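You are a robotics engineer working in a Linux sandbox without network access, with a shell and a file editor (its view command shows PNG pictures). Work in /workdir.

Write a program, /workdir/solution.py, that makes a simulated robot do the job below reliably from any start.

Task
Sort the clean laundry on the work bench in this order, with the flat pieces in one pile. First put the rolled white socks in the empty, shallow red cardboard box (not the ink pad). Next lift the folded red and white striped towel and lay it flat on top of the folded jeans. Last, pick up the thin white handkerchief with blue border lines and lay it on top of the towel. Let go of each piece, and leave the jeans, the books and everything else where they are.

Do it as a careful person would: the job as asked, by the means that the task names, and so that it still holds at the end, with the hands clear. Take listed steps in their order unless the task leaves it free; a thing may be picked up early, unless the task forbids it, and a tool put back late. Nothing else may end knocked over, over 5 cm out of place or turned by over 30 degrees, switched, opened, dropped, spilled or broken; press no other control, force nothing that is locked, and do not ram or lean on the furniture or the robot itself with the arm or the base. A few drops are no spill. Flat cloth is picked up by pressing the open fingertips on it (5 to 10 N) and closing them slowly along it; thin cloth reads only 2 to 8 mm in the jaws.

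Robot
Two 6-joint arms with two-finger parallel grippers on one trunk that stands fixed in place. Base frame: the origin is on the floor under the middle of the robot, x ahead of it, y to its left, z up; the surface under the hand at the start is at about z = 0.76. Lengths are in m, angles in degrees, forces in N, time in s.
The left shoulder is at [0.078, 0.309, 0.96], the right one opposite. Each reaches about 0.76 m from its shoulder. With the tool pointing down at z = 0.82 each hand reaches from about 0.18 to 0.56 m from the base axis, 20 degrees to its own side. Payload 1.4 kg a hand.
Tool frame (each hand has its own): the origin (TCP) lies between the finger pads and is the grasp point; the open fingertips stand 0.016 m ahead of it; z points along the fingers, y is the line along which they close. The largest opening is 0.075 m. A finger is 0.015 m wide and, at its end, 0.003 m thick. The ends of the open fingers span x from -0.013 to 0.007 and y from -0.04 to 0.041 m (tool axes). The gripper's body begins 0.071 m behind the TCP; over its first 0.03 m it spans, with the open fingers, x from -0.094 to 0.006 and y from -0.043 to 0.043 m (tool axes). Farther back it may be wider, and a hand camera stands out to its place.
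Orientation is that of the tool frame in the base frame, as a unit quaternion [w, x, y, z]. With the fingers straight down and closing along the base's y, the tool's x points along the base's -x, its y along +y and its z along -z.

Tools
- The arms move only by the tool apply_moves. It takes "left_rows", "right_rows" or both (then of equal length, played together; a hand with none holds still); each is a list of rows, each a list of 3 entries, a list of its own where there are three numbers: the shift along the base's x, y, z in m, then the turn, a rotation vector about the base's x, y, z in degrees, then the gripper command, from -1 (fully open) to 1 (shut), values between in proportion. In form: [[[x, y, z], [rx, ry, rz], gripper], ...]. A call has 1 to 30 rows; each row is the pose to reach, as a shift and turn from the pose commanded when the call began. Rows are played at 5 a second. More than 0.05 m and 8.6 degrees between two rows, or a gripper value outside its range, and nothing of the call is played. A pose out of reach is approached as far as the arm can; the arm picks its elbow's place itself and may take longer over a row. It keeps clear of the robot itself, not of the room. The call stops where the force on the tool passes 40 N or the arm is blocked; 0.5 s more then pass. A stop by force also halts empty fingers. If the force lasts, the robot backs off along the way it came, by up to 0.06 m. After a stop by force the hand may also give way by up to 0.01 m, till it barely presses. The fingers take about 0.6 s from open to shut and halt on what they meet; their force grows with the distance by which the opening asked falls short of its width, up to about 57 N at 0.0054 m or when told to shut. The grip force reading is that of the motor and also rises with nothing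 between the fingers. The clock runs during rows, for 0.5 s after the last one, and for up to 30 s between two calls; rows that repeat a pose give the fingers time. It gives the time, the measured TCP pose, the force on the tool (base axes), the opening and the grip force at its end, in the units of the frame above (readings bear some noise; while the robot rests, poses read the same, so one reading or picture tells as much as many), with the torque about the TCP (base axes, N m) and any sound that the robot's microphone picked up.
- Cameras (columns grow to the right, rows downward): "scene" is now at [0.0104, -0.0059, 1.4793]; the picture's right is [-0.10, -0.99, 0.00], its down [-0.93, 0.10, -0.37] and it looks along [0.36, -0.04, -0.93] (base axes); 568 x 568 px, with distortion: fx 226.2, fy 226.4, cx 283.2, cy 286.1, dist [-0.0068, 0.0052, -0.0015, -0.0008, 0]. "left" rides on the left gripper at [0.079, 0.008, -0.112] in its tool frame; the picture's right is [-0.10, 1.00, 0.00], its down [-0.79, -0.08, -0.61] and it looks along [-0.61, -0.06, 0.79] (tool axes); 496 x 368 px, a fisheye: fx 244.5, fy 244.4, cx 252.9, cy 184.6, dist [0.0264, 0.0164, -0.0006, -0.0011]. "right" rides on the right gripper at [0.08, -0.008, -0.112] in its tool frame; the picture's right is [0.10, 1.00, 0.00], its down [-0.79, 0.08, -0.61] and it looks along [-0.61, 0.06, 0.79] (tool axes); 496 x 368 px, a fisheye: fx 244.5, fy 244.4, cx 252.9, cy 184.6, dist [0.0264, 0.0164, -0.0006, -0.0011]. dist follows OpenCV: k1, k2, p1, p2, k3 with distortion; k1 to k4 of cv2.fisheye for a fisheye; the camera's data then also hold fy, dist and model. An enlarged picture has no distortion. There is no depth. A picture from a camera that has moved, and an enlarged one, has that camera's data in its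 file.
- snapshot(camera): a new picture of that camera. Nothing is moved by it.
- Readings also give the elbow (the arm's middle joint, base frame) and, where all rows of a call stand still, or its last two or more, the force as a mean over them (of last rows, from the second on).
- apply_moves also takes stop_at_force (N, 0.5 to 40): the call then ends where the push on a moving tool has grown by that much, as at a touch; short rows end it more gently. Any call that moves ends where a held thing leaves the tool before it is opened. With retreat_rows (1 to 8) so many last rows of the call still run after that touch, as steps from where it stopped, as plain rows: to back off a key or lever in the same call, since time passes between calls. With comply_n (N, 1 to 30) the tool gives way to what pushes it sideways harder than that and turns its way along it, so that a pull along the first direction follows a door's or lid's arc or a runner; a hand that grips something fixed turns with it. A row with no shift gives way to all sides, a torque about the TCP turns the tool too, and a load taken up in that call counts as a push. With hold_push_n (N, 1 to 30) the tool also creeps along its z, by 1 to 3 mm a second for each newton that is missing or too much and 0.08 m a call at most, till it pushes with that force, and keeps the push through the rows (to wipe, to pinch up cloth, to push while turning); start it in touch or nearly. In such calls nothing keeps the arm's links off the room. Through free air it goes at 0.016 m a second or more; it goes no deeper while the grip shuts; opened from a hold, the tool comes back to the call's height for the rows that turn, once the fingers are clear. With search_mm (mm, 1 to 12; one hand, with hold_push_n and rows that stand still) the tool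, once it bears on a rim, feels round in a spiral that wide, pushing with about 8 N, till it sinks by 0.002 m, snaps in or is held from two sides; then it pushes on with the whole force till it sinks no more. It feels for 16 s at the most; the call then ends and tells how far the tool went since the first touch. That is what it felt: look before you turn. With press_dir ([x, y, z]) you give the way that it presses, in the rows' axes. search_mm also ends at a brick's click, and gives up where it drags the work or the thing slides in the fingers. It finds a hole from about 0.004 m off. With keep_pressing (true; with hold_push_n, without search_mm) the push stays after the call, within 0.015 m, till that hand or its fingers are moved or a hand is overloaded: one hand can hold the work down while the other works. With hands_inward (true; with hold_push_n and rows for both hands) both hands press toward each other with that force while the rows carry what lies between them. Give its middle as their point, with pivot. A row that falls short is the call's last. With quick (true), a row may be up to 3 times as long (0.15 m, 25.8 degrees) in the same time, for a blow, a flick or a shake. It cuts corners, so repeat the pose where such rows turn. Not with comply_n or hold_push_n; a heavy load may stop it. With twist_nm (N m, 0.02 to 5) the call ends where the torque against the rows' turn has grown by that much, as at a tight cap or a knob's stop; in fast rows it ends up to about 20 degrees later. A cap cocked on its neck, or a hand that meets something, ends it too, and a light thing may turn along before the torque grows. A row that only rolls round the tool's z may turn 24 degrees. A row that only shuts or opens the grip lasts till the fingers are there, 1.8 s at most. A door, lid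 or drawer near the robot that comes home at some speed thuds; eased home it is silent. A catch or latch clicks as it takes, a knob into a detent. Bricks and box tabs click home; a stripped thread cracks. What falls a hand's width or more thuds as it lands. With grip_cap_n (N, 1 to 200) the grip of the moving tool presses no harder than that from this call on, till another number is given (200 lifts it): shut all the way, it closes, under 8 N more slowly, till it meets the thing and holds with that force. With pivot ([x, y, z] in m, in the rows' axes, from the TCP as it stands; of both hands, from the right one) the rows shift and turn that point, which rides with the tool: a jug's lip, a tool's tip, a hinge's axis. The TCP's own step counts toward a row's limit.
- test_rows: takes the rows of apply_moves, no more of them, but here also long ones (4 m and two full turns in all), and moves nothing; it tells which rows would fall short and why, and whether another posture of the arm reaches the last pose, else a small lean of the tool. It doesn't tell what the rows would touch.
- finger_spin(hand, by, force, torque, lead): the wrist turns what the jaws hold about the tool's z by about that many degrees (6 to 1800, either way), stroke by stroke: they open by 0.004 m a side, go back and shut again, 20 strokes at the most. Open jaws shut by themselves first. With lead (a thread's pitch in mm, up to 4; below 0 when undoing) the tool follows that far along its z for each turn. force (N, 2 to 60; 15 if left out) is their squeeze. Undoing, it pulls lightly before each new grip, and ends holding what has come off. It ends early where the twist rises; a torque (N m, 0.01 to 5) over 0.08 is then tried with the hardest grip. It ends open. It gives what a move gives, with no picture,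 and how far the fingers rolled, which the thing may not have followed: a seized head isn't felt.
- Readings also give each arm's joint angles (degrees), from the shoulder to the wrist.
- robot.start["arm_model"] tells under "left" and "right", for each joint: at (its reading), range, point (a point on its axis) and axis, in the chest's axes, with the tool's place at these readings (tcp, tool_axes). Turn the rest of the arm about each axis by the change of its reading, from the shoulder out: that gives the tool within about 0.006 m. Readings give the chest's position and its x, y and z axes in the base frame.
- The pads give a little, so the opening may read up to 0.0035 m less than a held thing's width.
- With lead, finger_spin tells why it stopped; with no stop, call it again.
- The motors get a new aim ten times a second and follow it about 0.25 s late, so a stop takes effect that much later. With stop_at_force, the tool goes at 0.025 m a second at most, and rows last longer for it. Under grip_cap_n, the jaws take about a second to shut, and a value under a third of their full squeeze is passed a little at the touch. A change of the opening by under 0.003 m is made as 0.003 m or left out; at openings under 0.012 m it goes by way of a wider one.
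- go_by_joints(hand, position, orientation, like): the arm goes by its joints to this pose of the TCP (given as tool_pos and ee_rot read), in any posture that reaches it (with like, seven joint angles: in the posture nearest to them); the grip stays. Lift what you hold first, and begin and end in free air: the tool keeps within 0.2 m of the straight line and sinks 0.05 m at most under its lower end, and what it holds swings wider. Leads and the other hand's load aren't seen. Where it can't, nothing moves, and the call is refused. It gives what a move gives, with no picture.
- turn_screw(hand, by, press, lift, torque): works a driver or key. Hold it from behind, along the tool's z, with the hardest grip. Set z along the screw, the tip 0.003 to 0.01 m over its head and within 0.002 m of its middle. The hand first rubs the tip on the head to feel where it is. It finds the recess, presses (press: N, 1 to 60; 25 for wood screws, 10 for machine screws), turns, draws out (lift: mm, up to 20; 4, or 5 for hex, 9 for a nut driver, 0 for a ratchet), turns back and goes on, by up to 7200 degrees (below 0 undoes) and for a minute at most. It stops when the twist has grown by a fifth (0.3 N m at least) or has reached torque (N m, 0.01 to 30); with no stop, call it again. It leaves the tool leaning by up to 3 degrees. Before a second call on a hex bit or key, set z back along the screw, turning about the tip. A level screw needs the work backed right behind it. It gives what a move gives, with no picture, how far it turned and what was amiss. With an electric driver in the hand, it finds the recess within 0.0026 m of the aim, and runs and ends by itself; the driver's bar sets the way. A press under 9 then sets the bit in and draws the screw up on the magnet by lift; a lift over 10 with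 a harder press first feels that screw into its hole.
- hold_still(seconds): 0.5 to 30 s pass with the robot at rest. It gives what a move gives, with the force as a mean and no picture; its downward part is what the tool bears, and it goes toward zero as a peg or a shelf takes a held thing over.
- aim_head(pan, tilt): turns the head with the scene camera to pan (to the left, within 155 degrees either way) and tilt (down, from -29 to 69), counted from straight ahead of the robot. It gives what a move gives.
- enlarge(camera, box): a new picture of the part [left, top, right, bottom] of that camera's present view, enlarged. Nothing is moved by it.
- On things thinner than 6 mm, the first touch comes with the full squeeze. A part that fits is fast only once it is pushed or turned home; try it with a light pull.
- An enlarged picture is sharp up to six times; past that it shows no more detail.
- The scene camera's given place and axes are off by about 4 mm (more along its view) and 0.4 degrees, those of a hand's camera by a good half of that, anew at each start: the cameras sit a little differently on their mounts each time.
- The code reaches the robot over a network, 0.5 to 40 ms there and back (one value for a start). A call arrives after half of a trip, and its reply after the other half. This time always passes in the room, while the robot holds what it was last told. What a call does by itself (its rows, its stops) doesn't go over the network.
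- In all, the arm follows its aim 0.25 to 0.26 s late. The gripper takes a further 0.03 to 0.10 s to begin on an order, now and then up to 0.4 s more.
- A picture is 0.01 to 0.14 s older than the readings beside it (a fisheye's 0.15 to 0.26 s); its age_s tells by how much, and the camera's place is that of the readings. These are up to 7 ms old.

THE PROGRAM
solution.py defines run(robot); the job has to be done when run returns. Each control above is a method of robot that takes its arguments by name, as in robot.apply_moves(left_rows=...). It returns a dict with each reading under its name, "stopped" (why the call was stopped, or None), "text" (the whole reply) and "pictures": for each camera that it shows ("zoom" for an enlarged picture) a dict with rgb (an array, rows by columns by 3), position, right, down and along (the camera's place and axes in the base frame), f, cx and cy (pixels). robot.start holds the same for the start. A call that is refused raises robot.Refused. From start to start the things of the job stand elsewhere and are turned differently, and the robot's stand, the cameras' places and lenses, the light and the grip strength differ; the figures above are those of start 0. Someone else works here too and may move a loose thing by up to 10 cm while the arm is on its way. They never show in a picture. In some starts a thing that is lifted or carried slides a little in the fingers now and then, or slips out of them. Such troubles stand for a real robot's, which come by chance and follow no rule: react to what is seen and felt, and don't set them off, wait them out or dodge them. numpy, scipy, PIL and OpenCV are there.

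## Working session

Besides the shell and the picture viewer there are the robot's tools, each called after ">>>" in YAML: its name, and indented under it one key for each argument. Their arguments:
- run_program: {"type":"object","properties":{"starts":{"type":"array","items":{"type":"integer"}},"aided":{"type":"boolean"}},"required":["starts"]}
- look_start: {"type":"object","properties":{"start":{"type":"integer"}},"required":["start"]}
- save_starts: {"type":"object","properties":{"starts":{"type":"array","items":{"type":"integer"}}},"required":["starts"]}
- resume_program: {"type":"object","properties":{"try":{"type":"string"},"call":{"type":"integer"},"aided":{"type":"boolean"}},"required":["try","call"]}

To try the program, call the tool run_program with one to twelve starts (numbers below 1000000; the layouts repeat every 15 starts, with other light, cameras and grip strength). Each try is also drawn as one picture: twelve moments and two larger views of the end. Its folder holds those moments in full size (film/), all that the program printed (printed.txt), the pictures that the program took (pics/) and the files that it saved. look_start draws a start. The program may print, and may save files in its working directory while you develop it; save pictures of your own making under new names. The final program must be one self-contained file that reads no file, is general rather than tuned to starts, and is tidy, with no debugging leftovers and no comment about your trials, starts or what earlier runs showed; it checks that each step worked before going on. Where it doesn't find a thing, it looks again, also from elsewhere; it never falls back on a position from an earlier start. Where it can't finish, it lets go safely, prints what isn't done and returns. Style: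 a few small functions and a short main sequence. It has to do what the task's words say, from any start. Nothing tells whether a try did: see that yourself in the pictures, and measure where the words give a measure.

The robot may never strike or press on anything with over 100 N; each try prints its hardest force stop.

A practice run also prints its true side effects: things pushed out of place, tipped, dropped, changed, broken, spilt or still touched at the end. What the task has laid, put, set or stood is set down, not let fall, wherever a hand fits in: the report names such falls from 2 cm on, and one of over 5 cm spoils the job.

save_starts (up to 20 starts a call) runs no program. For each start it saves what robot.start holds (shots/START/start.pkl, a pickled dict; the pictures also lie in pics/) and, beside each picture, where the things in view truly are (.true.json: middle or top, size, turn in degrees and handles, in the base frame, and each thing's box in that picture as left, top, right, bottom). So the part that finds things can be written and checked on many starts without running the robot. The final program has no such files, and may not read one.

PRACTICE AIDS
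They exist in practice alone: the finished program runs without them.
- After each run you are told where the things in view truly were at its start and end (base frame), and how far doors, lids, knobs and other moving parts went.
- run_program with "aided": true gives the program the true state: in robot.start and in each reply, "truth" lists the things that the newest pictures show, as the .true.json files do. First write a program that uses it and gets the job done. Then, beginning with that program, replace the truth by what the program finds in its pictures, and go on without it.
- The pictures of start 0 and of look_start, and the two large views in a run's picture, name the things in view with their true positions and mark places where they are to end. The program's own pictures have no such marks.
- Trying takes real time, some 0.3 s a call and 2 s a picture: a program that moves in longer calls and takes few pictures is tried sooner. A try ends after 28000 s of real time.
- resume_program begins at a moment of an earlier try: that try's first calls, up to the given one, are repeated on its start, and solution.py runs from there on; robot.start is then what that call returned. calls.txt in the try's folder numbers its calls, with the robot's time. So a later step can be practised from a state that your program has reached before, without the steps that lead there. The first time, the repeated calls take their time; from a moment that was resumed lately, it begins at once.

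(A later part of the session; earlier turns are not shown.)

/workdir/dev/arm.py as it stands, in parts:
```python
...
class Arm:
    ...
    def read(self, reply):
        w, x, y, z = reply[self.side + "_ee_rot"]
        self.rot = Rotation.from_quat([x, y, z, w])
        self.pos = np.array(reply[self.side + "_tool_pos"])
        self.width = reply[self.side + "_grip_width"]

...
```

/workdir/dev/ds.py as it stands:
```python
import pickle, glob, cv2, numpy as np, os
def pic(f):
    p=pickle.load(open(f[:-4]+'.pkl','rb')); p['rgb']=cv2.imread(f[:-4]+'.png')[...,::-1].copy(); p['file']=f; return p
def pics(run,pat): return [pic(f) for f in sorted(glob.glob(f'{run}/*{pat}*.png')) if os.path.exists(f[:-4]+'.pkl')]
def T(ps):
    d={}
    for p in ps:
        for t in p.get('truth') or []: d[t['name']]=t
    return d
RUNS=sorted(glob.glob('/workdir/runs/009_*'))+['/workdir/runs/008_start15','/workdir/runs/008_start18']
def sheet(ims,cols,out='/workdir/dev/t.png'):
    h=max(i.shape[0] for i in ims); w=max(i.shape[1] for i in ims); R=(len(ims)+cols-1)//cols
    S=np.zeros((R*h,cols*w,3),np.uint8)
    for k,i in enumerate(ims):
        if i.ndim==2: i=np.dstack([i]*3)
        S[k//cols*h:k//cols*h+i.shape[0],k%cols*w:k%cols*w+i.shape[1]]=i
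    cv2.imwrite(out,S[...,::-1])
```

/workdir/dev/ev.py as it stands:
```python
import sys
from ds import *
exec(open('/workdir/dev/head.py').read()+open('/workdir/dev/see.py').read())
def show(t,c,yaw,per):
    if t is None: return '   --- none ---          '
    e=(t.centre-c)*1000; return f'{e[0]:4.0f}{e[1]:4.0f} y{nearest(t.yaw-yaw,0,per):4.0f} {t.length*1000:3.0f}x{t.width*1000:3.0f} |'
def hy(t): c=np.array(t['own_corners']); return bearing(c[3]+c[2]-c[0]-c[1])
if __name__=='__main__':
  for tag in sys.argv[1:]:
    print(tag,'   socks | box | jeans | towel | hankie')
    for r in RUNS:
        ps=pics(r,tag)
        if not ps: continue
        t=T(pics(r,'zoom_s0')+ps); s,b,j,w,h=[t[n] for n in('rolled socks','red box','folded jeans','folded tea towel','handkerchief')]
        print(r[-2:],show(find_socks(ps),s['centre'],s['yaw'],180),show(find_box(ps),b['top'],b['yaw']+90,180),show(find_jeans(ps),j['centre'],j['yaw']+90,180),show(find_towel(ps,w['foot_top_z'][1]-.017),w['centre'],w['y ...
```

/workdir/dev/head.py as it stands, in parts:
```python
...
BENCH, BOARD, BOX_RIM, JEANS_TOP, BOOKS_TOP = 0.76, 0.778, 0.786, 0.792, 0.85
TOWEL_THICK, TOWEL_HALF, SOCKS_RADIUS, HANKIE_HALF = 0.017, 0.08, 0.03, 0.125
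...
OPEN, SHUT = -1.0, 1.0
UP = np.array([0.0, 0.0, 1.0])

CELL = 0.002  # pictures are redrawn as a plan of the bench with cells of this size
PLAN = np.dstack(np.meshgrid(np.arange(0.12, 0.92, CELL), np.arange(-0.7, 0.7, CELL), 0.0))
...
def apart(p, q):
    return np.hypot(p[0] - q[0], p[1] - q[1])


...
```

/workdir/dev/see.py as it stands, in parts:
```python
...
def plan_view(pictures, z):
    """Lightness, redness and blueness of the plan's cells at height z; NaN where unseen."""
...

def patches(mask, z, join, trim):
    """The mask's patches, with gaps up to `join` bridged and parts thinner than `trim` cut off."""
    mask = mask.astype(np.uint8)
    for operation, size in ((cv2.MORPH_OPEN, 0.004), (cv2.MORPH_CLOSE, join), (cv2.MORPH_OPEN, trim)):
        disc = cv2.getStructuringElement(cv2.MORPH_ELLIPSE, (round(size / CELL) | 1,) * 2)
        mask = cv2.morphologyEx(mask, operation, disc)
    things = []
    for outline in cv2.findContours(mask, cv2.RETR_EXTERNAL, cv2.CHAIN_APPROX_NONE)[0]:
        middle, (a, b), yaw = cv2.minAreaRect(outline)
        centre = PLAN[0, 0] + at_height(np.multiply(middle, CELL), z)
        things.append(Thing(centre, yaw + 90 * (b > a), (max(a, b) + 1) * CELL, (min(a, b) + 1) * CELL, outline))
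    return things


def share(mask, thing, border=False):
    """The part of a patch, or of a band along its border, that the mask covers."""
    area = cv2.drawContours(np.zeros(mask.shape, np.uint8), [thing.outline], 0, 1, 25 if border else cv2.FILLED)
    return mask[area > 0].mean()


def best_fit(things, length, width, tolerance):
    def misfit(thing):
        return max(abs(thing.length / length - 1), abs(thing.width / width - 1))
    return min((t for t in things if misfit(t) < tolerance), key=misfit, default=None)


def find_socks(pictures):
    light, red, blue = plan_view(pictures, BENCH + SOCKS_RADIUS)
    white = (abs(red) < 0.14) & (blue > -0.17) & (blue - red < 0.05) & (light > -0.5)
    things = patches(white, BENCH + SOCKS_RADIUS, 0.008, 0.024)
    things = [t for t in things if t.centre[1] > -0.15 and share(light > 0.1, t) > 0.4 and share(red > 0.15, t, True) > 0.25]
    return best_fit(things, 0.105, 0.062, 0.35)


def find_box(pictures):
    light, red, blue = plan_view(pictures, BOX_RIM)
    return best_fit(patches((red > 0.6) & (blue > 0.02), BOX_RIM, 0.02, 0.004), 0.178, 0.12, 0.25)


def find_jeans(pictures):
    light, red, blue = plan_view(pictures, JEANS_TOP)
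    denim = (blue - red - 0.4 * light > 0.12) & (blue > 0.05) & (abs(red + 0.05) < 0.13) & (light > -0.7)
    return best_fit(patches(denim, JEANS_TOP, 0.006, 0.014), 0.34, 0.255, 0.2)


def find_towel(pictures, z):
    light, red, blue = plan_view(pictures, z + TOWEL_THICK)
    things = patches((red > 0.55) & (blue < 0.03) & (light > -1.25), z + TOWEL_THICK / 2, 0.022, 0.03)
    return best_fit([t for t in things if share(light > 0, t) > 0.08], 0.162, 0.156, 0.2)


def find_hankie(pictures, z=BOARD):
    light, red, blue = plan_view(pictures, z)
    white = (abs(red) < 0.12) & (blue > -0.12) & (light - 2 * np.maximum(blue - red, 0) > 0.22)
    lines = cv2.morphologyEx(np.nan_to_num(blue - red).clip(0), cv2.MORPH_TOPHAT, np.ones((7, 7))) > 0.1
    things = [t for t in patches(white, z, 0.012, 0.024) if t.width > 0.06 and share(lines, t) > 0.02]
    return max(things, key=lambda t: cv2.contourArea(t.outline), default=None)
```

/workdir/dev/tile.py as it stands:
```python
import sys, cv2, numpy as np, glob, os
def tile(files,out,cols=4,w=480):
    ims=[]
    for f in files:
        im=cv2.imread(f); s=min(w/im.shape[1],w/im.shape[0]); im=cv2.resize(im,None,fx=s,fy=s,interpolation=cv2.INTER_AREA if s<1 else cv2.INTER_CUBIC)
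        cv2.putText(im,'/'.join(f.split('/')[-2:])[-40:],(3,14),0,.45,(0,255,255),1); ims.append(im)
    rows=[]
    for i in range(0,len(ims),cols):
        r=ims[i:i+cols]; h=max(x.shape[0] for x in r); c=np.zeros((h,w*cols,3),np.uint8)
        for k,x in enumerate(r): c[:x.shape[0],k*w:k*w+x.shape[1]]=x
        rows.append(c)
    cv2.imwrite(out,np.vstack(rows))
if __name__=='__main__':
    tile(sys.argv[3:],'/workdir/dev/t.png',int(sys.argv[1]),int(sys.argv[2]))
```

View /workdir/dev/t.png

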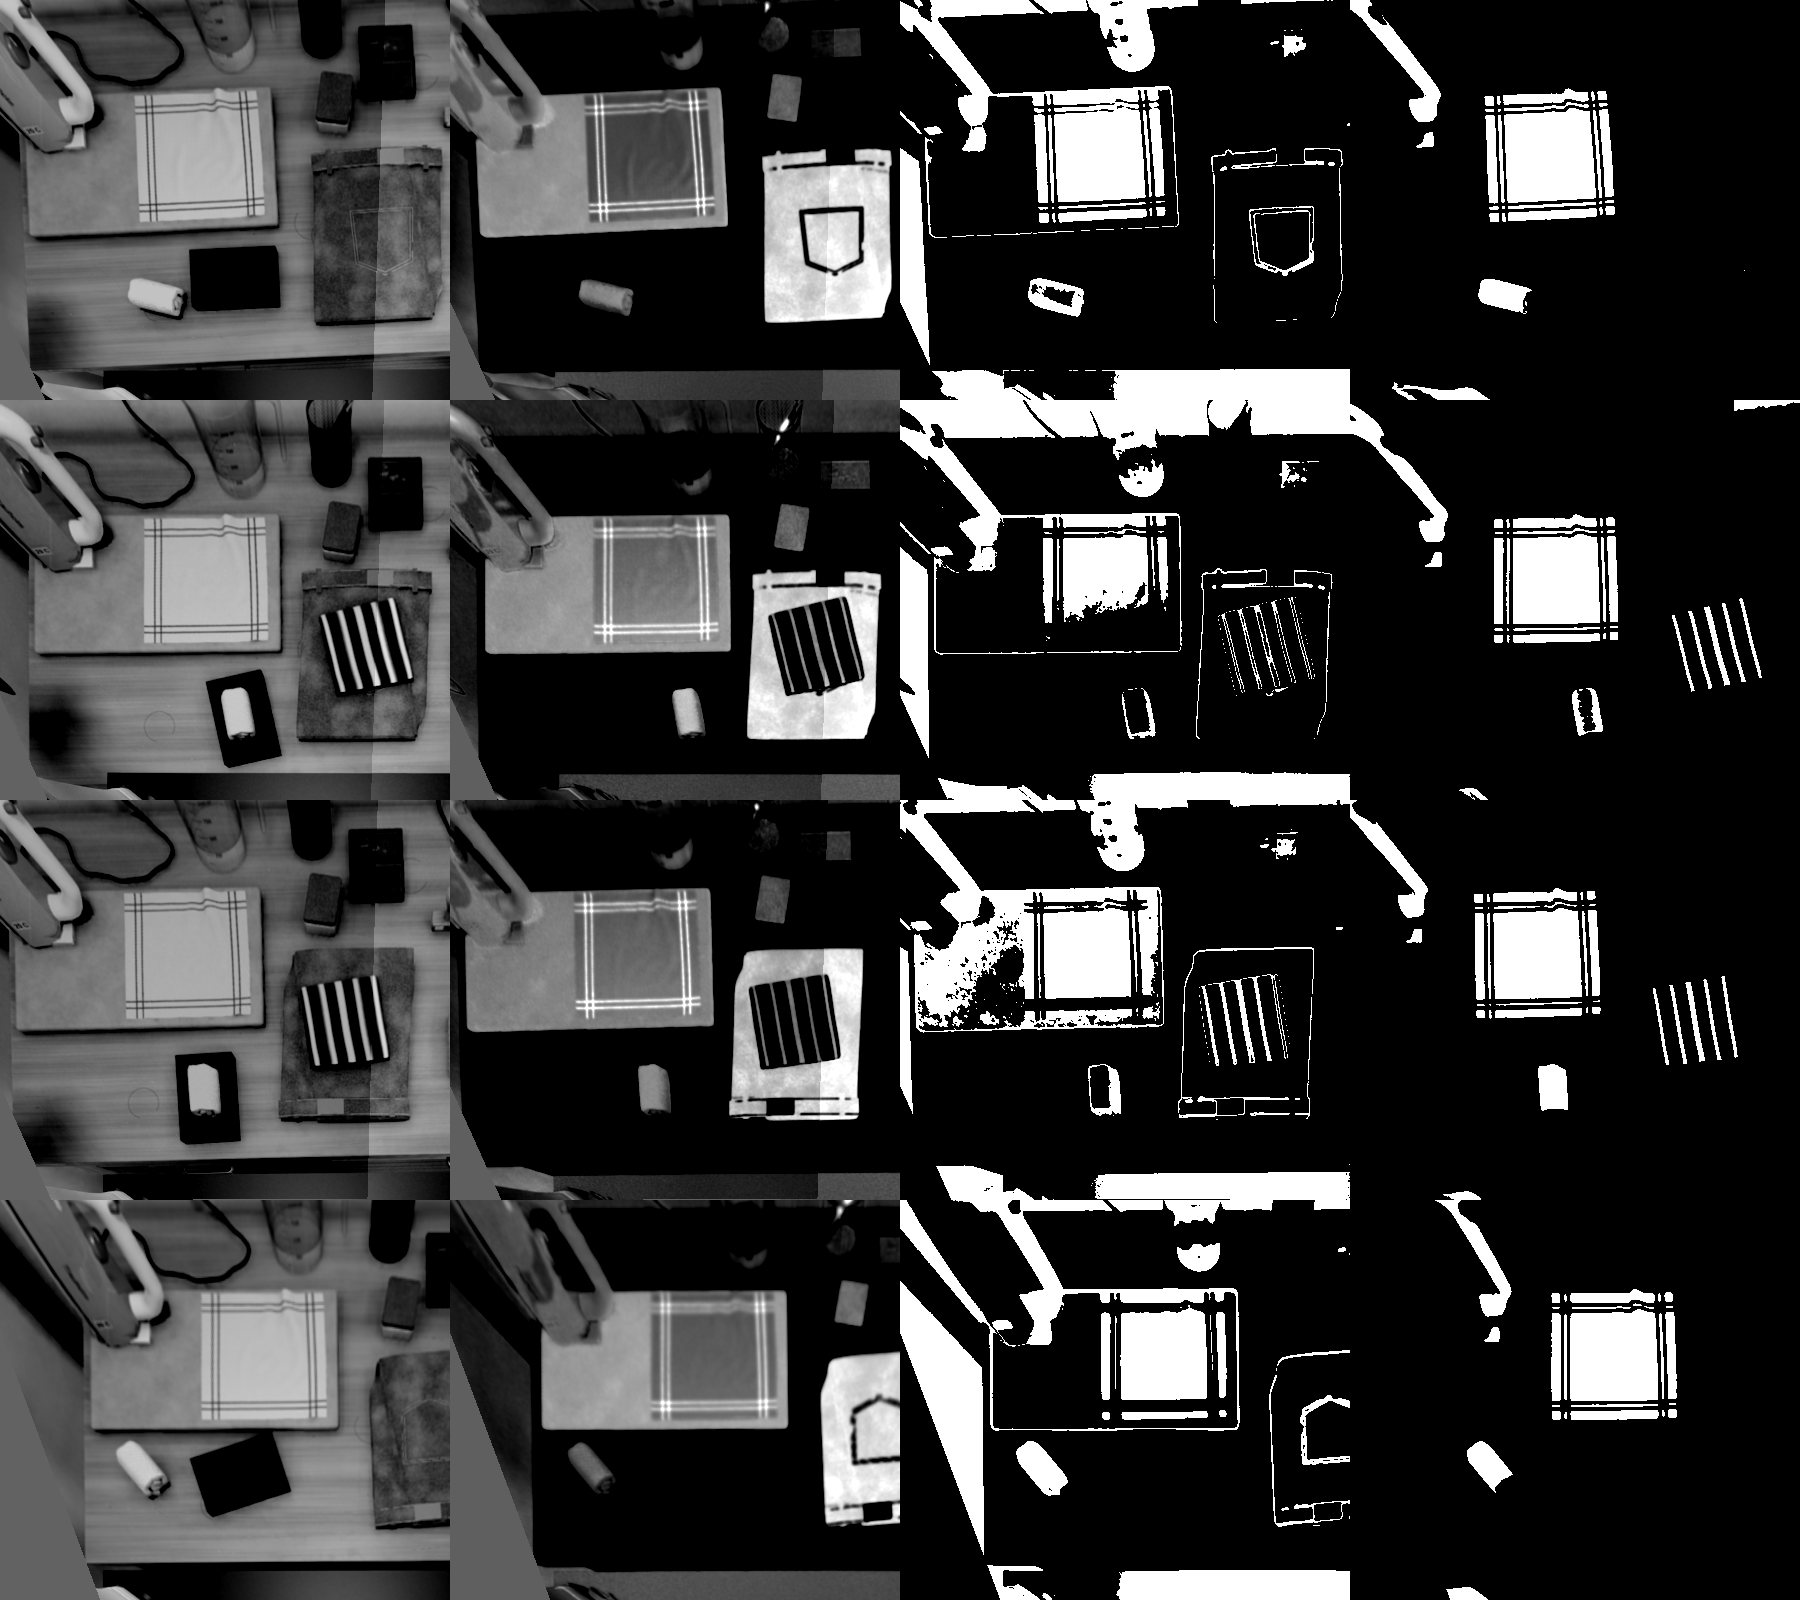

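```bash
cd /workdir/dev; python3 - <<'EOF'
s=open('see.py').read()
s=s.replace("((cv2.MORPH_OPEN, 0.004), (cv2.MORPH_CLOSE, join), (cv2.MORPH_OPEN, trim))","((cv2.MORPH_CLOSE, join), (cv2.MORPH_OPEN, trim))")
a=s.index('def find_socks'); 
s=s[:a]+'''def find_socks(pictures):
    z = BENCH + SOCKS_RADIUS
    light, red, blue = plan_view(pictures, z)
    for shade in (-0.4, 0.05, 0.3):
        things = patches((red < 0.16) & (blue > -0.17) & (light > shade), z, 0.008, 0.024)
        things = [t for t in things if t.centre[1] > -0.15 and share(light > 0.1, t) > 0.4 and share(red > 0.15, t, True) > 0.25]
        socks = best_fit(things, 0.105, 0.064, 0.3)
        if socks:
            return socks


def find_box(pictures):
    light, red, blue = plan_view(pictures, BOX_RIM)
    return best_fit(patches((red > 0.6) & (blue > 0.02), BOX_RIM, 0.006, 0.006), 0.173, 0.116, 0.25)


def find_jeans(pictures):
    light, red, blue = plan_view(pictures, JEANS_TOP)
    denim = (blue - red - 0.4 * light > 0.12) & (blue > 0.05) & (abs(red + 0.05) < 0.13) & (light > -0.7)
    return best_fit(patches(denim, JEANS_TOP, 0.006, 0.014), 0.34, 0.255, 0.2)


def find_towel(pictures, z):
    light, red, blue = plan_view(pictures, z + TOWEL_THICK)
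    things = patches((red > 0.45) & (blue < 0.04) & (light > -1.25), z + TOWEL_THICK / 2, 0.026, 0.03)
    return best_fit([t for t in things if share(light > 0, t) > 0.08], 0.161, 0.156, 0.2)


def find_hankie(pictures, z=BOARD):
    light, red, blue = plan_view(pictures, z)
    white = (abs(red) < 0.12) & (blue > -0.12) & (light - 2 * np.maximum(blue - red, 0) > 0.22)
    lines = ~white & (blue - red > 0.06) & (red > -0.3)
    things = [t for t in patches(white, z, 0.026, 0.03) if t.width > 0.06 and share(lines, t) > 0.03]
    return max(things, key=lambda t: cv2.contourArea(t.outline), default=None)
'''
open('see.py','w').write(s)
EOF
python3 ev.py zoom_s0 zoom_s2 zoom_s39
```

```text
zoom_s0    socks | box | jeans | towel | hankie
31    8   2 y   0 119x 59 |   -2  -4 y  -0 176x116 |   -7  -5 y  -3 339x254 |   -7   1 y  -1 161x161 |    6  -2 y  -0 258x252 |
32   -0   8 y   0 111x 63 |   -4   2 y   0 171x118 |   -9   5 y  -2 340x254 |   -7  12 y  -1 160x160 |    3   4 y  -0 256x250 |
34   -2   6 y   1 114x 62 |   -9   1 y  -0 170x116 |  -21 -32 y   4 330x220 |  -11   8 y  -1 162x161 |   -4   3 y  -0 256x251 |
35    8   9 y  -0 120x 58 |   -1   4 y  -1 173x116 |    --- none ---             -2   8 y  -1 161x161 |    7   8 y  -0 259x252 |
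36    8   1 y  -1 100x 64 |    1  -2 y  -0 176x113 |   -3  -2 y  -3 342x258 |   -2   2 y  -1 165x162 |    9  -1 y  -0 258x251 |
37    2   7 y   1 112x 59 |   -5   2 y   0 172x118 |   -7   2 y  -2 340x254 |   -3   7 y  -1 162x160 |    2   7 y   0 259x253 |
38    4  -0 y  -1 102x 69 |    1   1 y   0 170x116 |    1   7 y  -2 340x255 |    1   9 y   0 160x160 |    8   7 y   0 256x250 |
39   -2  -1 y   0 108x 59 |   -9  -1 y   0 173x110 |  -15   3 y  -2 338x253 |  -10  11 y  -0 161x160 |   -6  -1 y  -0 254x249 |
40  -14   6 y   1  96x 74 |  -12   3 y   0 173x115 |  -12   9 y  -2 340x256 |  -10   9 y  -1 162x160 |   -6   9 y   1 258x252 |
41   -5  10 y   0 111x 59 |   -7   3 y   1 173x113 |  -11   6 y  -3 338x254 |   -7  14 y  -1 161x160 |   -2   6 y  -0 254x249 |
42   -5   0 y  -0  95x 66 |  -10  -5 y  -0 172x112 |  -15  -5 y  -3 336x254 |  -13  -1 y  -1 162x160 |   -7  -3 y   0 255x251 |
43   -1   7 y   3 111x 59 |   -4  -3 y  -0 173x114 |   -8 -19 y  -1 338x239 |   -6  -1 y  -2 163x162 |    3  -2 y  -0 257x252 |
15   -2  10 y   1 119x 58 |   -5   3 y   0 166x117 |   -7   8 y  -3 338x256 |   -6   9 y   0 162x162 |    2   5 y   0 259x253 |
18   11  15 y  -2 114x 60 |    5   7 y  -0 171x118 |    1   3 y  -3 345x257 |    2   3 y  -1 166x160 |   17  11 y  -0 267x255 |
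zoom_s2    socks | box | jeans | towel | hankie
31    9  -1 y  -1  98x 63 |   -2  -3 y  -0 175x115 |   -7  -5 y  -3 339x254 |   -6  -3 y   0 162x155 |    6  -2 y  -0 257x252 |
32    9   5 y  -0  97x 64 |   -4   2 y   0 170x117 |   -9   4 y  -2 340x254 |   -9   6 y   1 160x152 |    3   4 y  -0 256x250 |
34   -3  -1 y  -0  95x 63 |   -9   1 y  -0 170x116 |  -14 -20 y  -0 336x223 |  -13   2 y   0 159x151 |   -4   3 y  -0 256x250 |
35    1  11 y   0  98x 65 |   -0   5 y  -1 172x115 |    --- none ---             -3   5 y   0 163x154 |    7   9 y   0 258x251 |
36   12   3 y   1 102x 58 |    1  -3 y  -0 175x113 |   -3  -2 y  -2 342x258 |   -2  -0 y   0 162x153 |    9  -2 y  -0 259x251 |
37   -2   7 y  -0 101x 66 |   -6   2 y   1 171x117 |   -7   2 y  -2 340x254 |   -6   4 y   0 162x155 |   59  11 y   3 248x143 |
38    8  -1 y   1  98x 64 |    1   1 y   1 171x115 |    1   7 y  -2 340x255 |    0   5 y   1 161x155 |    8   7 y   0 256x250 |
39    2  -4 y   0 101x 59 |   -9  -1 y   0 173x109 |  -15   3 y  -2 338x253 |  -13   4 y   1 159x154 |   -6  -1 y  -0 252x249 |
40   -3   4 y  -0 102x 63 |  -12   3 y   0 173x115 |  -12   8 y  -2 340x254 |  -13   6 y   1 161x154 |   -6   8 y  -0 258x251 |
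41    4   8 y   0 100x 57 |   -7   3 y   1 173x112 |  -11   6 y  -3 338x253 |  -10   8 y   0 160x151 |   -2   6 y  -0 254x249 |
42   -2   2 y  -1  99x 58 |  -10  -6 y  -0 171x112 |  -15  -5 y  -3 336x254 |  -14  -3 y   0 161x154 |   -6  -5 y  -1 254x248 |
43    6   3 y  -0  99x 58 |   -4  -3 y  -0 173x114 |   -7 -23 y   1 338x238 |   -6  -2 y  -1 162x155 |    3  -2 y  -0 257x252 |
15    6  10 y  -0  91x 65 |   -7   2 y   0 166x116 |   -6   8 y  -3 339x257 |   -7   5 y   1 161x155 |    2   5 y   0 258x253 |
18    6  14 y  -1  99x 67 |    5   7 y   0 171x117 |    1   3 y  -3 345x257 |    2   4 y   1 163x155 |   17  11 y  -0 267x255 |
zoom_s39    socks | box | jeans | towel | hankie
31    9  -2 y  -2  98x 63 |   -2  -3 y  -0 175x116 |   -7  -5 y  -3 340x252 |    --- none ---              9  -3 y -39 174x161 |
32    9   5 y  -0  97x 64 |   -4   1 y   0 170x117 |  -10   5 y  -3 340x252 |    --- none ---              1  -2 y -36 182x178 |
34   -3  -0 y  -0  95x 63 |   -9   1 y  -0 170x116 |  -14 -20 y  -0 336x223 |    --- none ---             -8 -17 y -18 146x140 |
35    1  11 y  -0  98x 65 |   -0   4 y  -0 172x116 |    --- none ---              --- none ---              6   9 y -40 182x174 |
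36   12   3 y  -0 102x 58 |    0  -2 y  -0 176x113 |   -3  -2 y  -4 347x252 |    --- none ---             20  -3 y  12 223x178 |
37   -2   7 y  -0 101x 66 |   -6   2 y   1 171x117 |   -7   2 y  -2 340x254 |    --- none ---             15  -7 y -41 167x121 |
38    8  -1 y  -0  98x 64 |    1   1 y   1 171x115 |    1   7 y  -2 340x255 |    --- none ---             11   4 y  11 187x170 |
39    2  -4 y   0 100x 59 |   -9  -1 y   0 173x109 |  -15   3 y  -2 338x253 |    --- none ---              2   1 y  36 181x155 |
40   -3   4 y  -0 102x 63 |  -12   2 y   0 172x115 |  -12   8 y  -2 340x254 |    --- none ---             -1  16 y  10 207x153 |
41    4   8 y   0 100x 57 |   -7   3 y   1 173x112 |  -11   6 y  -3 340x250 |    --- none ---             -9  13 y -25 199x196 |
42   -2   2 y  -1  99x 58 |  -10  -5 y  -0 172x112 |  -15  -5 y  -3 336x254 |    --- none ---             -8  -6 y -39 167x163 |
43    6   3 y  -0  99x 58 |   -4  -3 y  -0 173x114 |    --- none ---              --- none ---              0  -5 y -11 169x155 |
```

```bash
cd /workdir/dev; cat > v1.py <<'EOF'
from ev import *
R={r[-2:]:r for r in RUNS}
def g(a,lo,hi): return (np.clip((np.nan_to_num(a)-lo)/(hi-lo),0,1)*255).astype(np.uint8).T[::-1,::-1][:,:]
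ims=[]
for k,tag in [('37','s2'),('42','s39'),('34','s39'),('15','s0')]:
    light,red,blue=plan_view(pics(R[k],'zoom_'+tag),.78)
    w=np.nan_to_num(light-2*abs(blue-red+0.02),nan=-1); cl=cv2.morphologyEx(w,cv2.MORPH_CLOSE,np.ones((7,7)))
    lines=(cl-w>.3)&(cl>.1)&(blue-red>.1)&(red>-.35)&(red<.05)
    ims+=[g(w,-.3,.7),np.dstack([g(lines,0,1),g(w>.2,0,3),g(w>.2,0,3)])]
sheet(ims,2)
EOF
python3 v1.py
```

```text
(no output)
```

View /workdir/dev/t.png

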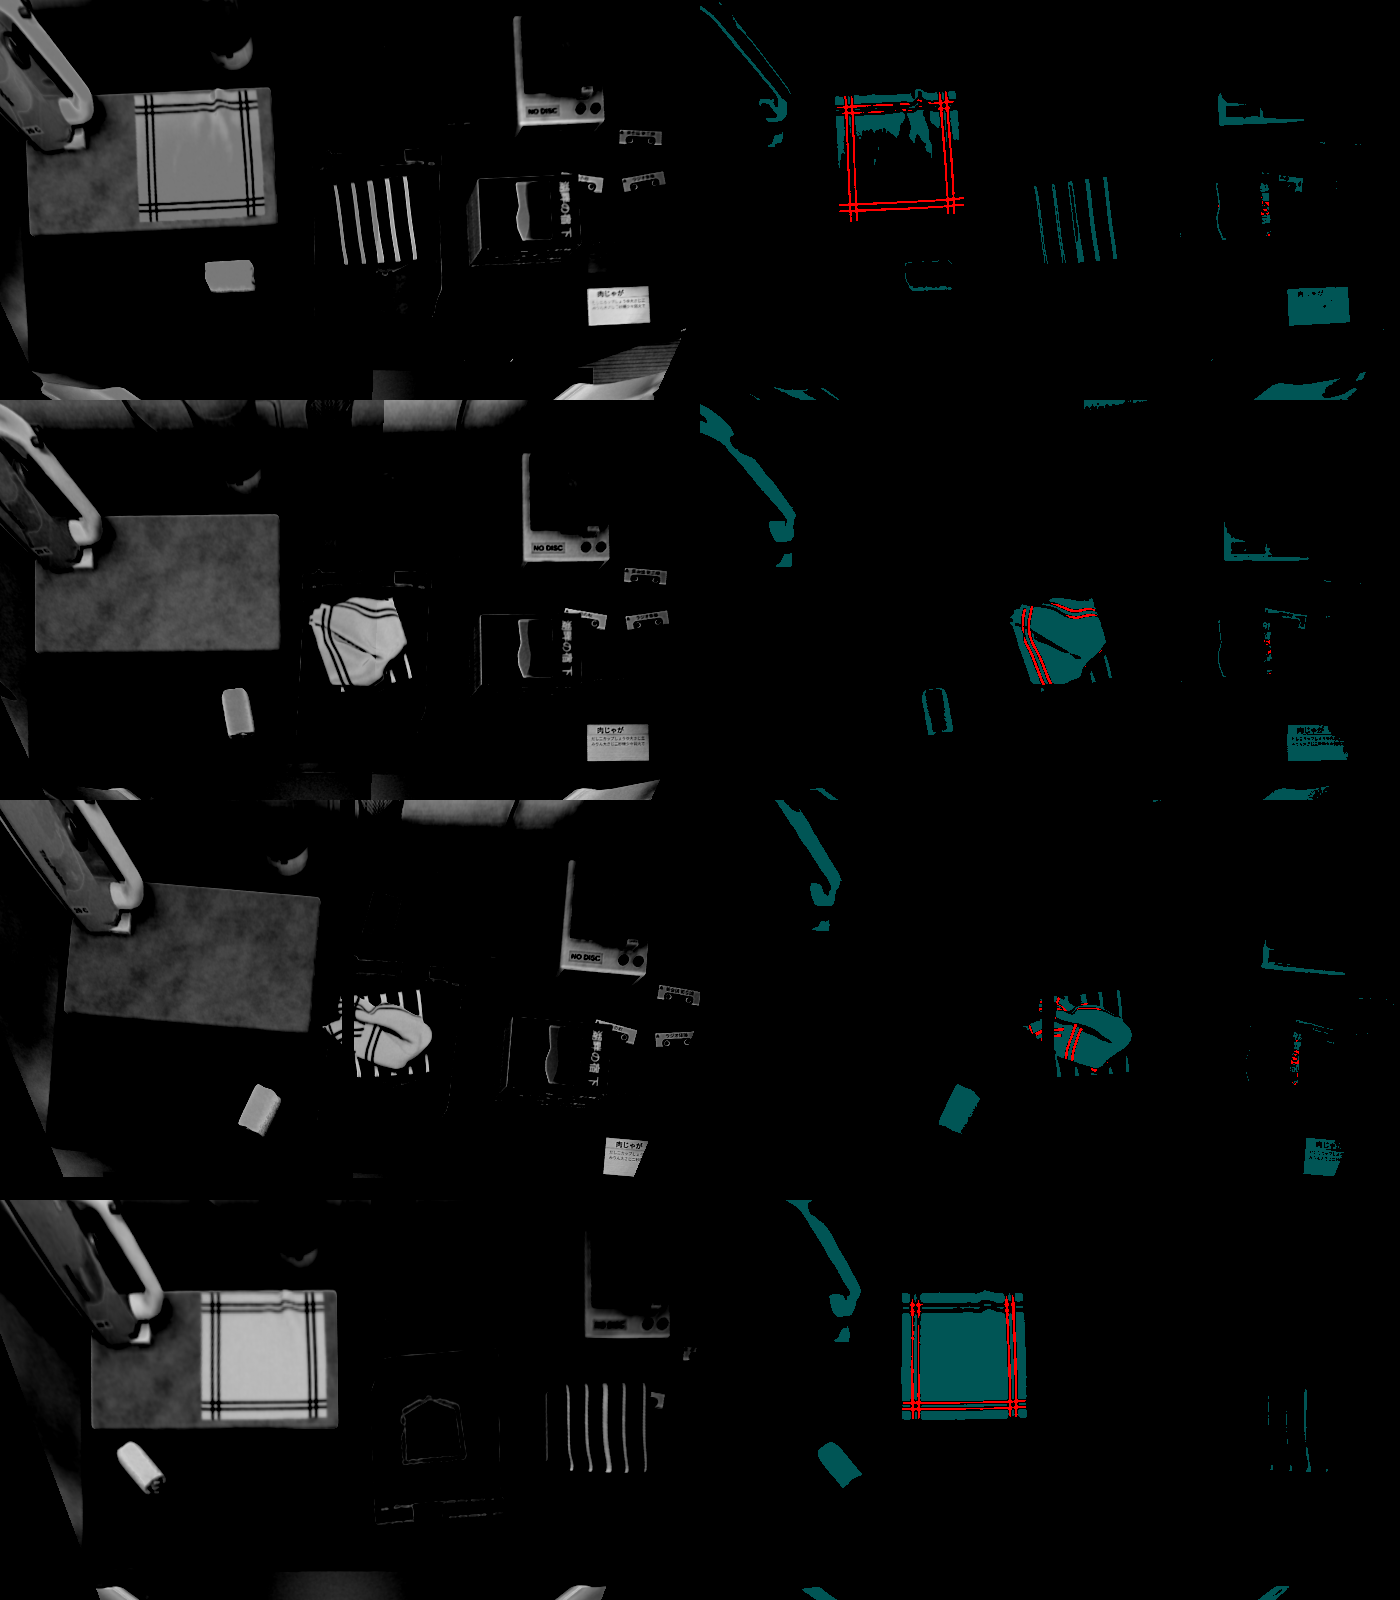

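```bash
cd /workdir/dev; python3 - <<'EOF'
s=open('see.py').read()
a=s.index('def find_hankie'); 
s=s[:a]+'''def find_hankie(pictures, z=BOARD):
    light, red, blue = plan_view(pictures, z)
    whiteness = np.nan_to_num(light - 2 * abs(blue - red), nan=-1)
    cloth = morph(whiteness, cv2.MORPH_CLOSE, 0.018)
    lines = (cloth > 0.05) & (cloth - whiteness > 0.3) & (blue - red > 0.08) & (abs(red + 0.15) < 0.2)
    if not lines.any():
        return None
    white = (whiteness > np.median(cloth[lines]) - 0.16) & (morph(red, cv2.MORPH_CLOSE, 0.018) < 0.3)
    things = [t for t in patches(white | lines, z, 0.018, 0.018) if t.width > 0.06 and share(lines, t) > 0.02]
    return max(things, key=lambda t: cv2.contourArea(t.outline), default=None)
'''
a=s.index('def patches'); b=s.index('    things = []')
s=s[:a]+'''def morph(layer, operation, size):
    disc = cv2.getStructuringElement(cv2.MORPH_ELLIPSE, (round(size / CELL) | 1,) * 2)
    return cv2.morphologyEx(np.nan_to_num(layer), operation, disc)


def patches(mask, z, join, trim):
    """The mask's patches, with gaps up to `join` bridged and parts thinner than `trim` cut off."""
    mask = morph(morph(mask.astype(np.uint8), cv2.MORPH_CLOSE, join), cv2.MORPH_OPEN, trim)
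'''+s[b:]
open('see.py','w').write(s)
EOF
python3 ev.py zoom_s0 zoom_s1 zoom_s2 zoom_s30 zoom_s39 | cut -c1-3,100- | paste - - - - ; cat > ev2.py <<'EOF'
from ev import *
for r in RUNS:
    t=T(pics(r,'zoom_s0')); s=t['rolled socks']; b=t['red box']
    e=T(pics(r,'zoom_s1'))['rolled socks']
    print(r[-2:],*[show(find_socks([p]),s['centre'],s['yaw'],180) for p in pics(r,'left_socks')],*[show(find_box([p]),b['top'],b['yaw']+90,180) for p in pics(r,'_box')],np.round((np.array(e['centre'])-b['top'])[:2]*1000))
EOF
python3 ev2.py
```

```text
zoo	31 1 |    6  -2 y  -1 258x252 |	32 0 |    3   4 y  -0 256x251 |	34 1 |   -4   3 y  -0 256x251 |
35 61 |    7   9 y   0 259x252 |	36 2 |    9  -1 y  -0 259x251 |	37 0 |    1   7 y   0 257x253 |	38 0 |    8   6 y   0 256x252 |
39 0 |   -7  -1 y  -0 253x250 |	40 0 |   -7   9 y   1 256x252 |	41 0 |   -2   6 y   0 256x250 |	42 0 |   -6  -5 y  -1 254x248 |
43 2 |    4  -2 y  -0 260x253 |	15 2 |    2   4 y  -1 260x252 |	18 0 |   15  11 y  -0 266x257 |	zoo
31 1 |    5  -2 y  -1 259x253 |	32 0 |    3   4 y  -0 257x251 |	34 1 |   -4   3 y  -0 256x251 |	35 61 |    7   8 y  -0 262x253 |
36 2 |    9  -2 y  -0 259x251 |	37 0 |   -3  -1 y   0 275x273 |	38 0 |    6   6 y   0 256x252 |	39 0 |   -6  -2 y  -0 255x252 |
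40 0 |  -10   9 y   1 265x255 |	41 0 |   -3   6 y   0 254x250 |	42 0 |   -7  -4 y  -1 256x250 |	43 3 |    4  -2 y  -0 260x253 |
15 2 |    2   4 y  -1 260x252 |	18 0 |   16  12 y   0 265x257 |	zoo	31 5 |    5  -2 y  -1 259x253 |
32 2 |    3   4 y  -0 257x251 |	34 1 |   -4   3 y  -0 256x251 |	35 54 |    7   8 y  -0 262x253 |	36 3 |    9  -2 y  -0 259x251 |
37 5 |   -4   0 y   1 275x273 |	38 5 |    7   6 y   0 258x252 |	39 4 |   -7  -1 y  -0 256x252 |	40 4 |   -9   8 y   0 265x254 |
41 1 |   -3   6 y   0 254x250 |	42 4 |   -7  -4 y  -1 256x250 |	43 5 |    4  -2 y  -0 260x253 |	15 5 |    2   4 y  -1 260x252 |
18 5 |   16  12 y   0 265x257 |	zoo	37         -4   8 y  10 227x180 |	39 4 |   -7   1 y   1 251x245 |
zoo	31         9  -1 y -40 175x161 |	32        -1   4 y  44 183x171 |	34       -10 -12 y -29 155x122 |
35         12   9 y -36 184x180 |	36        17  -4 y   9 213x180 |	37        -1  10 y -31 158x136 |	38        16   9 y   5 185x171 |
39         9   2 y  36 176x155 |	40         3  15 y  10 207x149 |	41       -10  12 y -24 200x199 |	42        -7  -6 y -39 170x164 |
43          5  -2 y  14 176x145 |			
31    8  -3 y   2 101x 57 |   10   1 y   2 106x 58 |  -15  -8 y   1 145x111 |   -2  -4 y  -0 177x116 | [2. 0.]
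32   -0   2 y   2 100x 58 |   -1   5 y   1 104x 58 |   -1  16 y   2 138x111 |   -4   2 y   0 172x118 | [-6.  2.]
34    2  -1 y  -1 100x 58 |    3   1 y  -1 104x 56 |  -16   7 y  -4 140x114 |   -9   1 y  -0 171x116 | [-4. -2.]
35    4  -4 y  -2  99x 57 |    4  -4 y  -1 102x 56 |    --- none ---              --- none ---           [-3.  3.]
36    2  -4 y   0  99x 58 |  -43  35 y  -1  84x 57 |  -59  52 y  -1 104x 58 |  -16  -2 y  -0 143x111 |    1  -2 y  -0 177x114 | [ 3. -2.]
37   -2  -9 y   1  98x 57 |    2  -6 y   1  99x 55 |   -5  22 y   1 132x107 |   -7   1 y   1 174x117 | [-2.  2.]
38   -2  -7 y  -3 101x 58 |   -2  -5 y  -1 105x 58 |  -18  -0 y  -1 135x111 |    1   1 y   1 172x117 | [0. 0.]
39   -7  10 y  -2 100x 56 |   -6   7 y  -2 102x 56 |   -7  15 y  -4 150x112 |  -30  -3 y   0 132x111 | [ -3. -10.]
40    --- none ---              --- none ---            -12  -3 y   1 151x111 |  -11   3 y   1 174x116 | [5. 3.]
41    8   0 y  -3 102x 57 |    5   2 y  -3 107x 59 |  -15 -11 y  -3 146x114 |   -7   3 y   1 174x114 | [1. 8.]
42  -47-483 y -26  89x 68 |    --- none ---            -17  -9 y   1 132x109 |  -10  -5 y  -0 173x113 | [1. 1.]
43   12   8 y   3 102x 59 |   10   9 y   3 107x 57 |    --- none ---             -4  -3 y  -1 174x115 | [5. 7.]
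15   -1  -5 y  -1 103x 59 |    2  -1 y  -1 107x 60 |    --- none ---             -6   2 y  -0 171x118 | [-5.  2.]
18    0  -3 y  -2 102x 58 |    2  -1 y  -2 102x 58 |   -2  23 y   1 132x111 |   -9   6 y  -1 176x 93 | [-2.  3.]
```

```bash
cd /workdir; grep -n "TRUE" runs/009_start36/log.txt | head -12; sed -n 8,20p runs/009_start36/log.txt | cut -c1-150; grep -i -l "moved\|someone" runs/009_*/calls.txt runs/009_*/printed.txt; python3 dev/tile.py 4 400 runs/009_start40/0[45]*.png runs/009_start42/0[45]*.png runs/009_start35/0[67]*.png runs/009_start43/06*.png runs/009_start36/05*.png
```

```text
3:      TRUE 01_scene_s0 rolled socks [0.38, 0.308, 0.79] 157.0 0 
4:      TRUE 01_scene_s0 red box [0.385, 0.149, 0.764] -92.0  
5:      TRUE 01_scene_s0 folded tea towel [0.414, -0.401, 0.858] -92.0 0 
6:      TRUE 01_scene_s0 folded jeans [0.375, -0.136, 0.776] -96.0 0 
7:      TRUE 01_scene_s0 handkerchief [0.633, 0.214, 0.779]   1.0
12:      TRUE 05_left_socks rolled socks [0.315, 0.361, 0.79] 155.0 0 
22:      TRUE 07_left_box rolled socks [0.386, 0.148, 0.849] 177.0 2 
29:      TRUE 09_zoom_s1L rolled socks [0.388, 0.147, 0.794] 176.0 0 
43:      TRUE 13_zoom_up folded tea towel [0.412, -0.399, 0.879] -94.0 17 
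53:      TRUE 14_zoom_down folded tea towel [0.386, -0.147, 0.826] -95.0 25 
60:      TRUE 15_zoom_s2L folded tea towel [0.389, -0.135, 0.8] -97.0 0 
78:      TRUE 17_zoom_s39L handkerchief [0.391, -0.12, 0.812]   0.53
t=8.3 l n=9 d=[ 0.163 -0.191 -0.099] g=-1.0 -> [0.379 0.31  0.923] F[-7.1, 0.1, -1.7] w=0.075 q[1, 19, 0, 94, 65, 89, -21]
t=9.1 l n=1 d=[ 0.001 -0.002 -0.003] g=-1.0 -> [0.381 0.308 0.92 ] F[-4.4, 0.6, -0.7] w=0.075 q[1, 20, 0, 93, 65, 90, -21]
t=10.0 l n=2 d=[-0.001  0.    -0.05 ] g=-1.0 -> [0.383 0.308 0.873] F[0.8, 0.3, 1.6] w=0.075 q[1, 23, 0, 101, 55, 90, -21]
t=10.7 l n=1 d=[-0.003 -0.    -0.003] g=-1.0 -> [0.381 0.307 0.87 ] F[-4.8, 1.5, 1.2] w=0.075 q[1, 23, 0, 101, 55, 89, -21]
      TRUE 05_left_socks rolled socks [0.315, 0.361, 0.79] 155.0 0 
t=11.8 l n=3 d=[-0.066  0.054  0.   ] g=-1.0 -> [0.315 0.36  0.865] F[4.9, 0.2, 0.2] w=0.075 q[-8, 12, 0, 117, 50, 90, -32]
t=12.6 l n=1 d=[0.    0.001 0.005] g=-1.0 -> [0.314 0.361 0.87 ] F[7.0, -0.5, 0.9] w=0.075 q[-8, 11, 0, 118, 50, 90, -33]
t=13.3 l n=1 d=[ 0.001 -0.    -0.025] g=-1.0 -> [0.317 0.362 0.849] F[3.9, 0.9, 1.2] w=0.075 q[-8, 12, 0, 121, 44, 90, -33]
t=14.0 l n=1 d=[-0.002 -0.001 -0.004] g=-1.0 -> [0.315 0.361 0.844] F[0.0, -0.3, 1.0] w=0.075 q[-8, 13, 0, 121, 44, 90, -33]
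t=15.3 l n=4 d=[ 0.    -0.    -0.054] g=-1.0 -> [0.317 0.36  0.791] F[0.3, 0.4, 2.4] w=0.075 q[-8, 21, 0, 126, 32, 90, -33]
t=18.4 l n=6 d=[0. 0. 0.] g=1.0 -> [0.315 0.36  0.791] F[-0.6, -0.2, 2.6] w=0.0435 q[-8, 21, 0, 126, 32, 90, -33]
t=19.6 l n=3 d=[0.   0.   0.06] g=1.0 -> [0.311 0.36  0.844] F[0.7, 0.2, -4.3] w=0.0423 q[-8, 14, 0, 121, 46, 90, -33]
t=21.7 l n=8 d=[ 0.074 -0.211  0.007] g=1.0 -> [0.387 0.148 0.855] F[-7.0, 3.5, -1.1] w=0.0423 q[22, 32, 0, 91, 55, 90, 20]
```

View /workdir/dev/t.png

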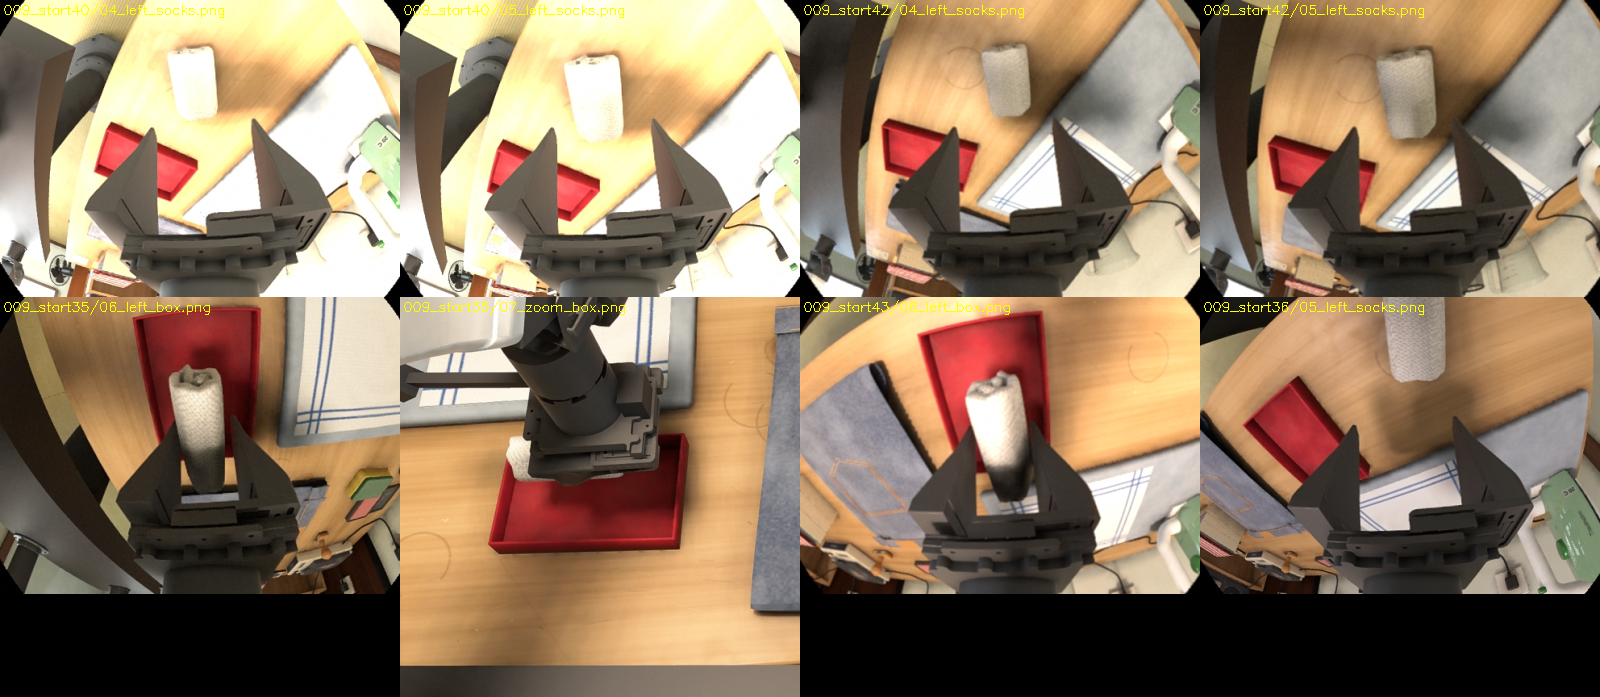

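```bash
cd /workdir/dev; python3 - <<'EOF'
s=open('see.py').read()
a=s.index('def find_socks'); b=s.index('def find_box')
s=s[:a]+'''def find_socks(pictures):
    z = BENCH + SOCKS_RADIUS
    light, red, blue = plan_view(pictures, z)
    for tint, shade in ((-0.3, -0.7), (-0.2, -0.7), (-0.1, -0.7), (-0.3, 0.05), (-0.3, 0.3)):
        things = patches((blue - red > tint) & (light > shade), z, 0.008, 0.024)
        things = [t for t in things if t.centre[1] > -0.15 and apart(t.centre, SHOULDER) < 0.56]
        socks = best_fit([t for t in things if share(blue - red < tint, t, True) > 0.25], 0.105, 0.063, 0.3)
        if socks:
            return socks


'''+s[b:]
open('see.py','w').write(s)
h=open('head.py').read()
h=h.replace('UP = np.array([0.0, 0.0, 1.0])\n','UP = np.array([0.0, 0.0, 1.0])\nSHOULDER = np.array([0.06, 0.3, 0.96])  # the left arm\'s first axis; the right one mirrors it\n')
open('head.py','w').write(h)
EOF
python3 ev2.py | cut -c1-60;  python3 ev.py zoom_s0 zoom_s1 zoom_s2 zoom_s39 | cut -c1-30 | paste - - - - -
```

```text
31    9  -2 y   2 100x 57 |   11   2 y   1 105x 58 |  -15  -
32   -0   3 y   1 101x 58 |   -1   5 y   1 105x 58 |   -1  1
34    2  -1 y  -1 100x 58 |    3   1 y  -1 104x 56 |  -16   
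35    4  -4 y  -2  99x 57 |    4  -4 y  -1 102x 56 |    --- 
36    2  -4 y   0 100x 58 |  -43  35 y  -2  84x 57 |  -59  5
37   -2  -9 y   1  98x 57 |    2  -6 y   1 100x 55 |   -5  2
38   -2  -7 y  -2 101x 58 |   -2  -5 y  -1 105x 58 |  -18  -
39   -7  10 y  -2 100x 56 |   -6   7 y  -3 102x 56 |   -7  1
40   -7 -13 y  -1  96x 58 |   28 121 y -85  88x 49 |  -12  -
41    8  -0 y  -3 101x 57 |    5   3 y  -3 105x 59 |  -15 -1
42    6  -1 y   3  97x 58 |    7  -1 y   2 101x 57 |  -17  -
43   12   8 y   3 102x 59 |   10   9 y   3 105x 57 |    --- 
15   -1  -5 y  -1 102x 59 |    2  -1 y  -1 107x 60 |    --- 
18    0  -3 y  -2 102x 58 |    2  -1 y  -2 102x 58 |   -2  2
zoom_s0    socks | box | jeans	31    8   2 y   0 119x 59 |   	32   -1   7 y  -0 113x 63 |   	34   -2   6 y  -1 114x 62 |   	35    7   9 y   0 120x 58 |   
36    7   1 y  -1 101x 65 |   	37    2   7 y   1 113x 59 |   	38    4  -1 y  -1 102x 70 |   	39   -2  -1 y   0 109x 59 |   	40  -14   6 y   1  96x 75 |  -
41   -6   9 y   0 112x 59 |   	42   -5   0 y  -0  95x 67 |  -	43   -2   6 y   3 114x 59 |   	15   -2  10 y  -0 120x 58 |   	18   10  14 y   0 116x 61 |   
zoom_s1    socks | box | jeans	31    6  -2 y  -1 103x 64 |   	32    9   5 y   1 100x 66 |   	34   -4  -0 y  -0  98x 64 |   	35    1  10 y   0 101x 67 |   
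36   10   3 y  -0 108x 59 |   	37   -2   7 y   0 101x 67 |   	38    8  -1 y   0 100x 65 |   	39    1  -4 y   0 104x 60 |   	40   -5   4 y   0 108x 64 |  -
41    2   8 y   0 105x 59 |   	42   -3   2 y  -1 104x 59 |  -	43    4   3 y  -0 103x 59 |   	15    6  10 y  -0  94x 67 |   	18    7  13 y  -1 105x 69 |   
zoom_s2    socks | box | jeans	31    6  -2 y  -1 103x 64 |   	32    9   5 y  -0 100x 65 |   	34   -4  -0 y  -0  98x 64 |   	35    1  10 y   0 101x 66 |   
36   10   3 y   0 108x 59 |   	37   -2   6 y   0 101x 67 |   	38    7  -1 y   0 101x 65 |   	39    1  -4 y   0 104x 60 |   	40   -5   4 y   0 108x 64 |  -
41    2   8 y   0 105x 59 |   	42   -3   2 y  -0 104x 59 |  -	43    4   3 y  -0 103x 59 |   	15    6  10 y  -0  94x 67 |   	18    7  13 y  -1 105x 69 |   
zoom_s39    socks | box | jean	31    6  -2 y  -1 103x 64 |   	32    9   5 y  -1 100x 65 |   	34   -4  -0 y  -0  98x 64 |   	35    1  10 y   0 101x 66 |   
36   10   4 y   0 108x 59 |   	37   -2   7 y   0 101x 68 |   	38    8  -1 y   0 100x 65 |   	39    1  -4 y  -0 104x 60 |   	40   -4   4 y   0 106x 64 |  -
41    2   8 y   0 105x 59 |   	42   -3   2 y  -1 105x 59 |  -	43    4   3 y  -0 103x 59 |   		
```

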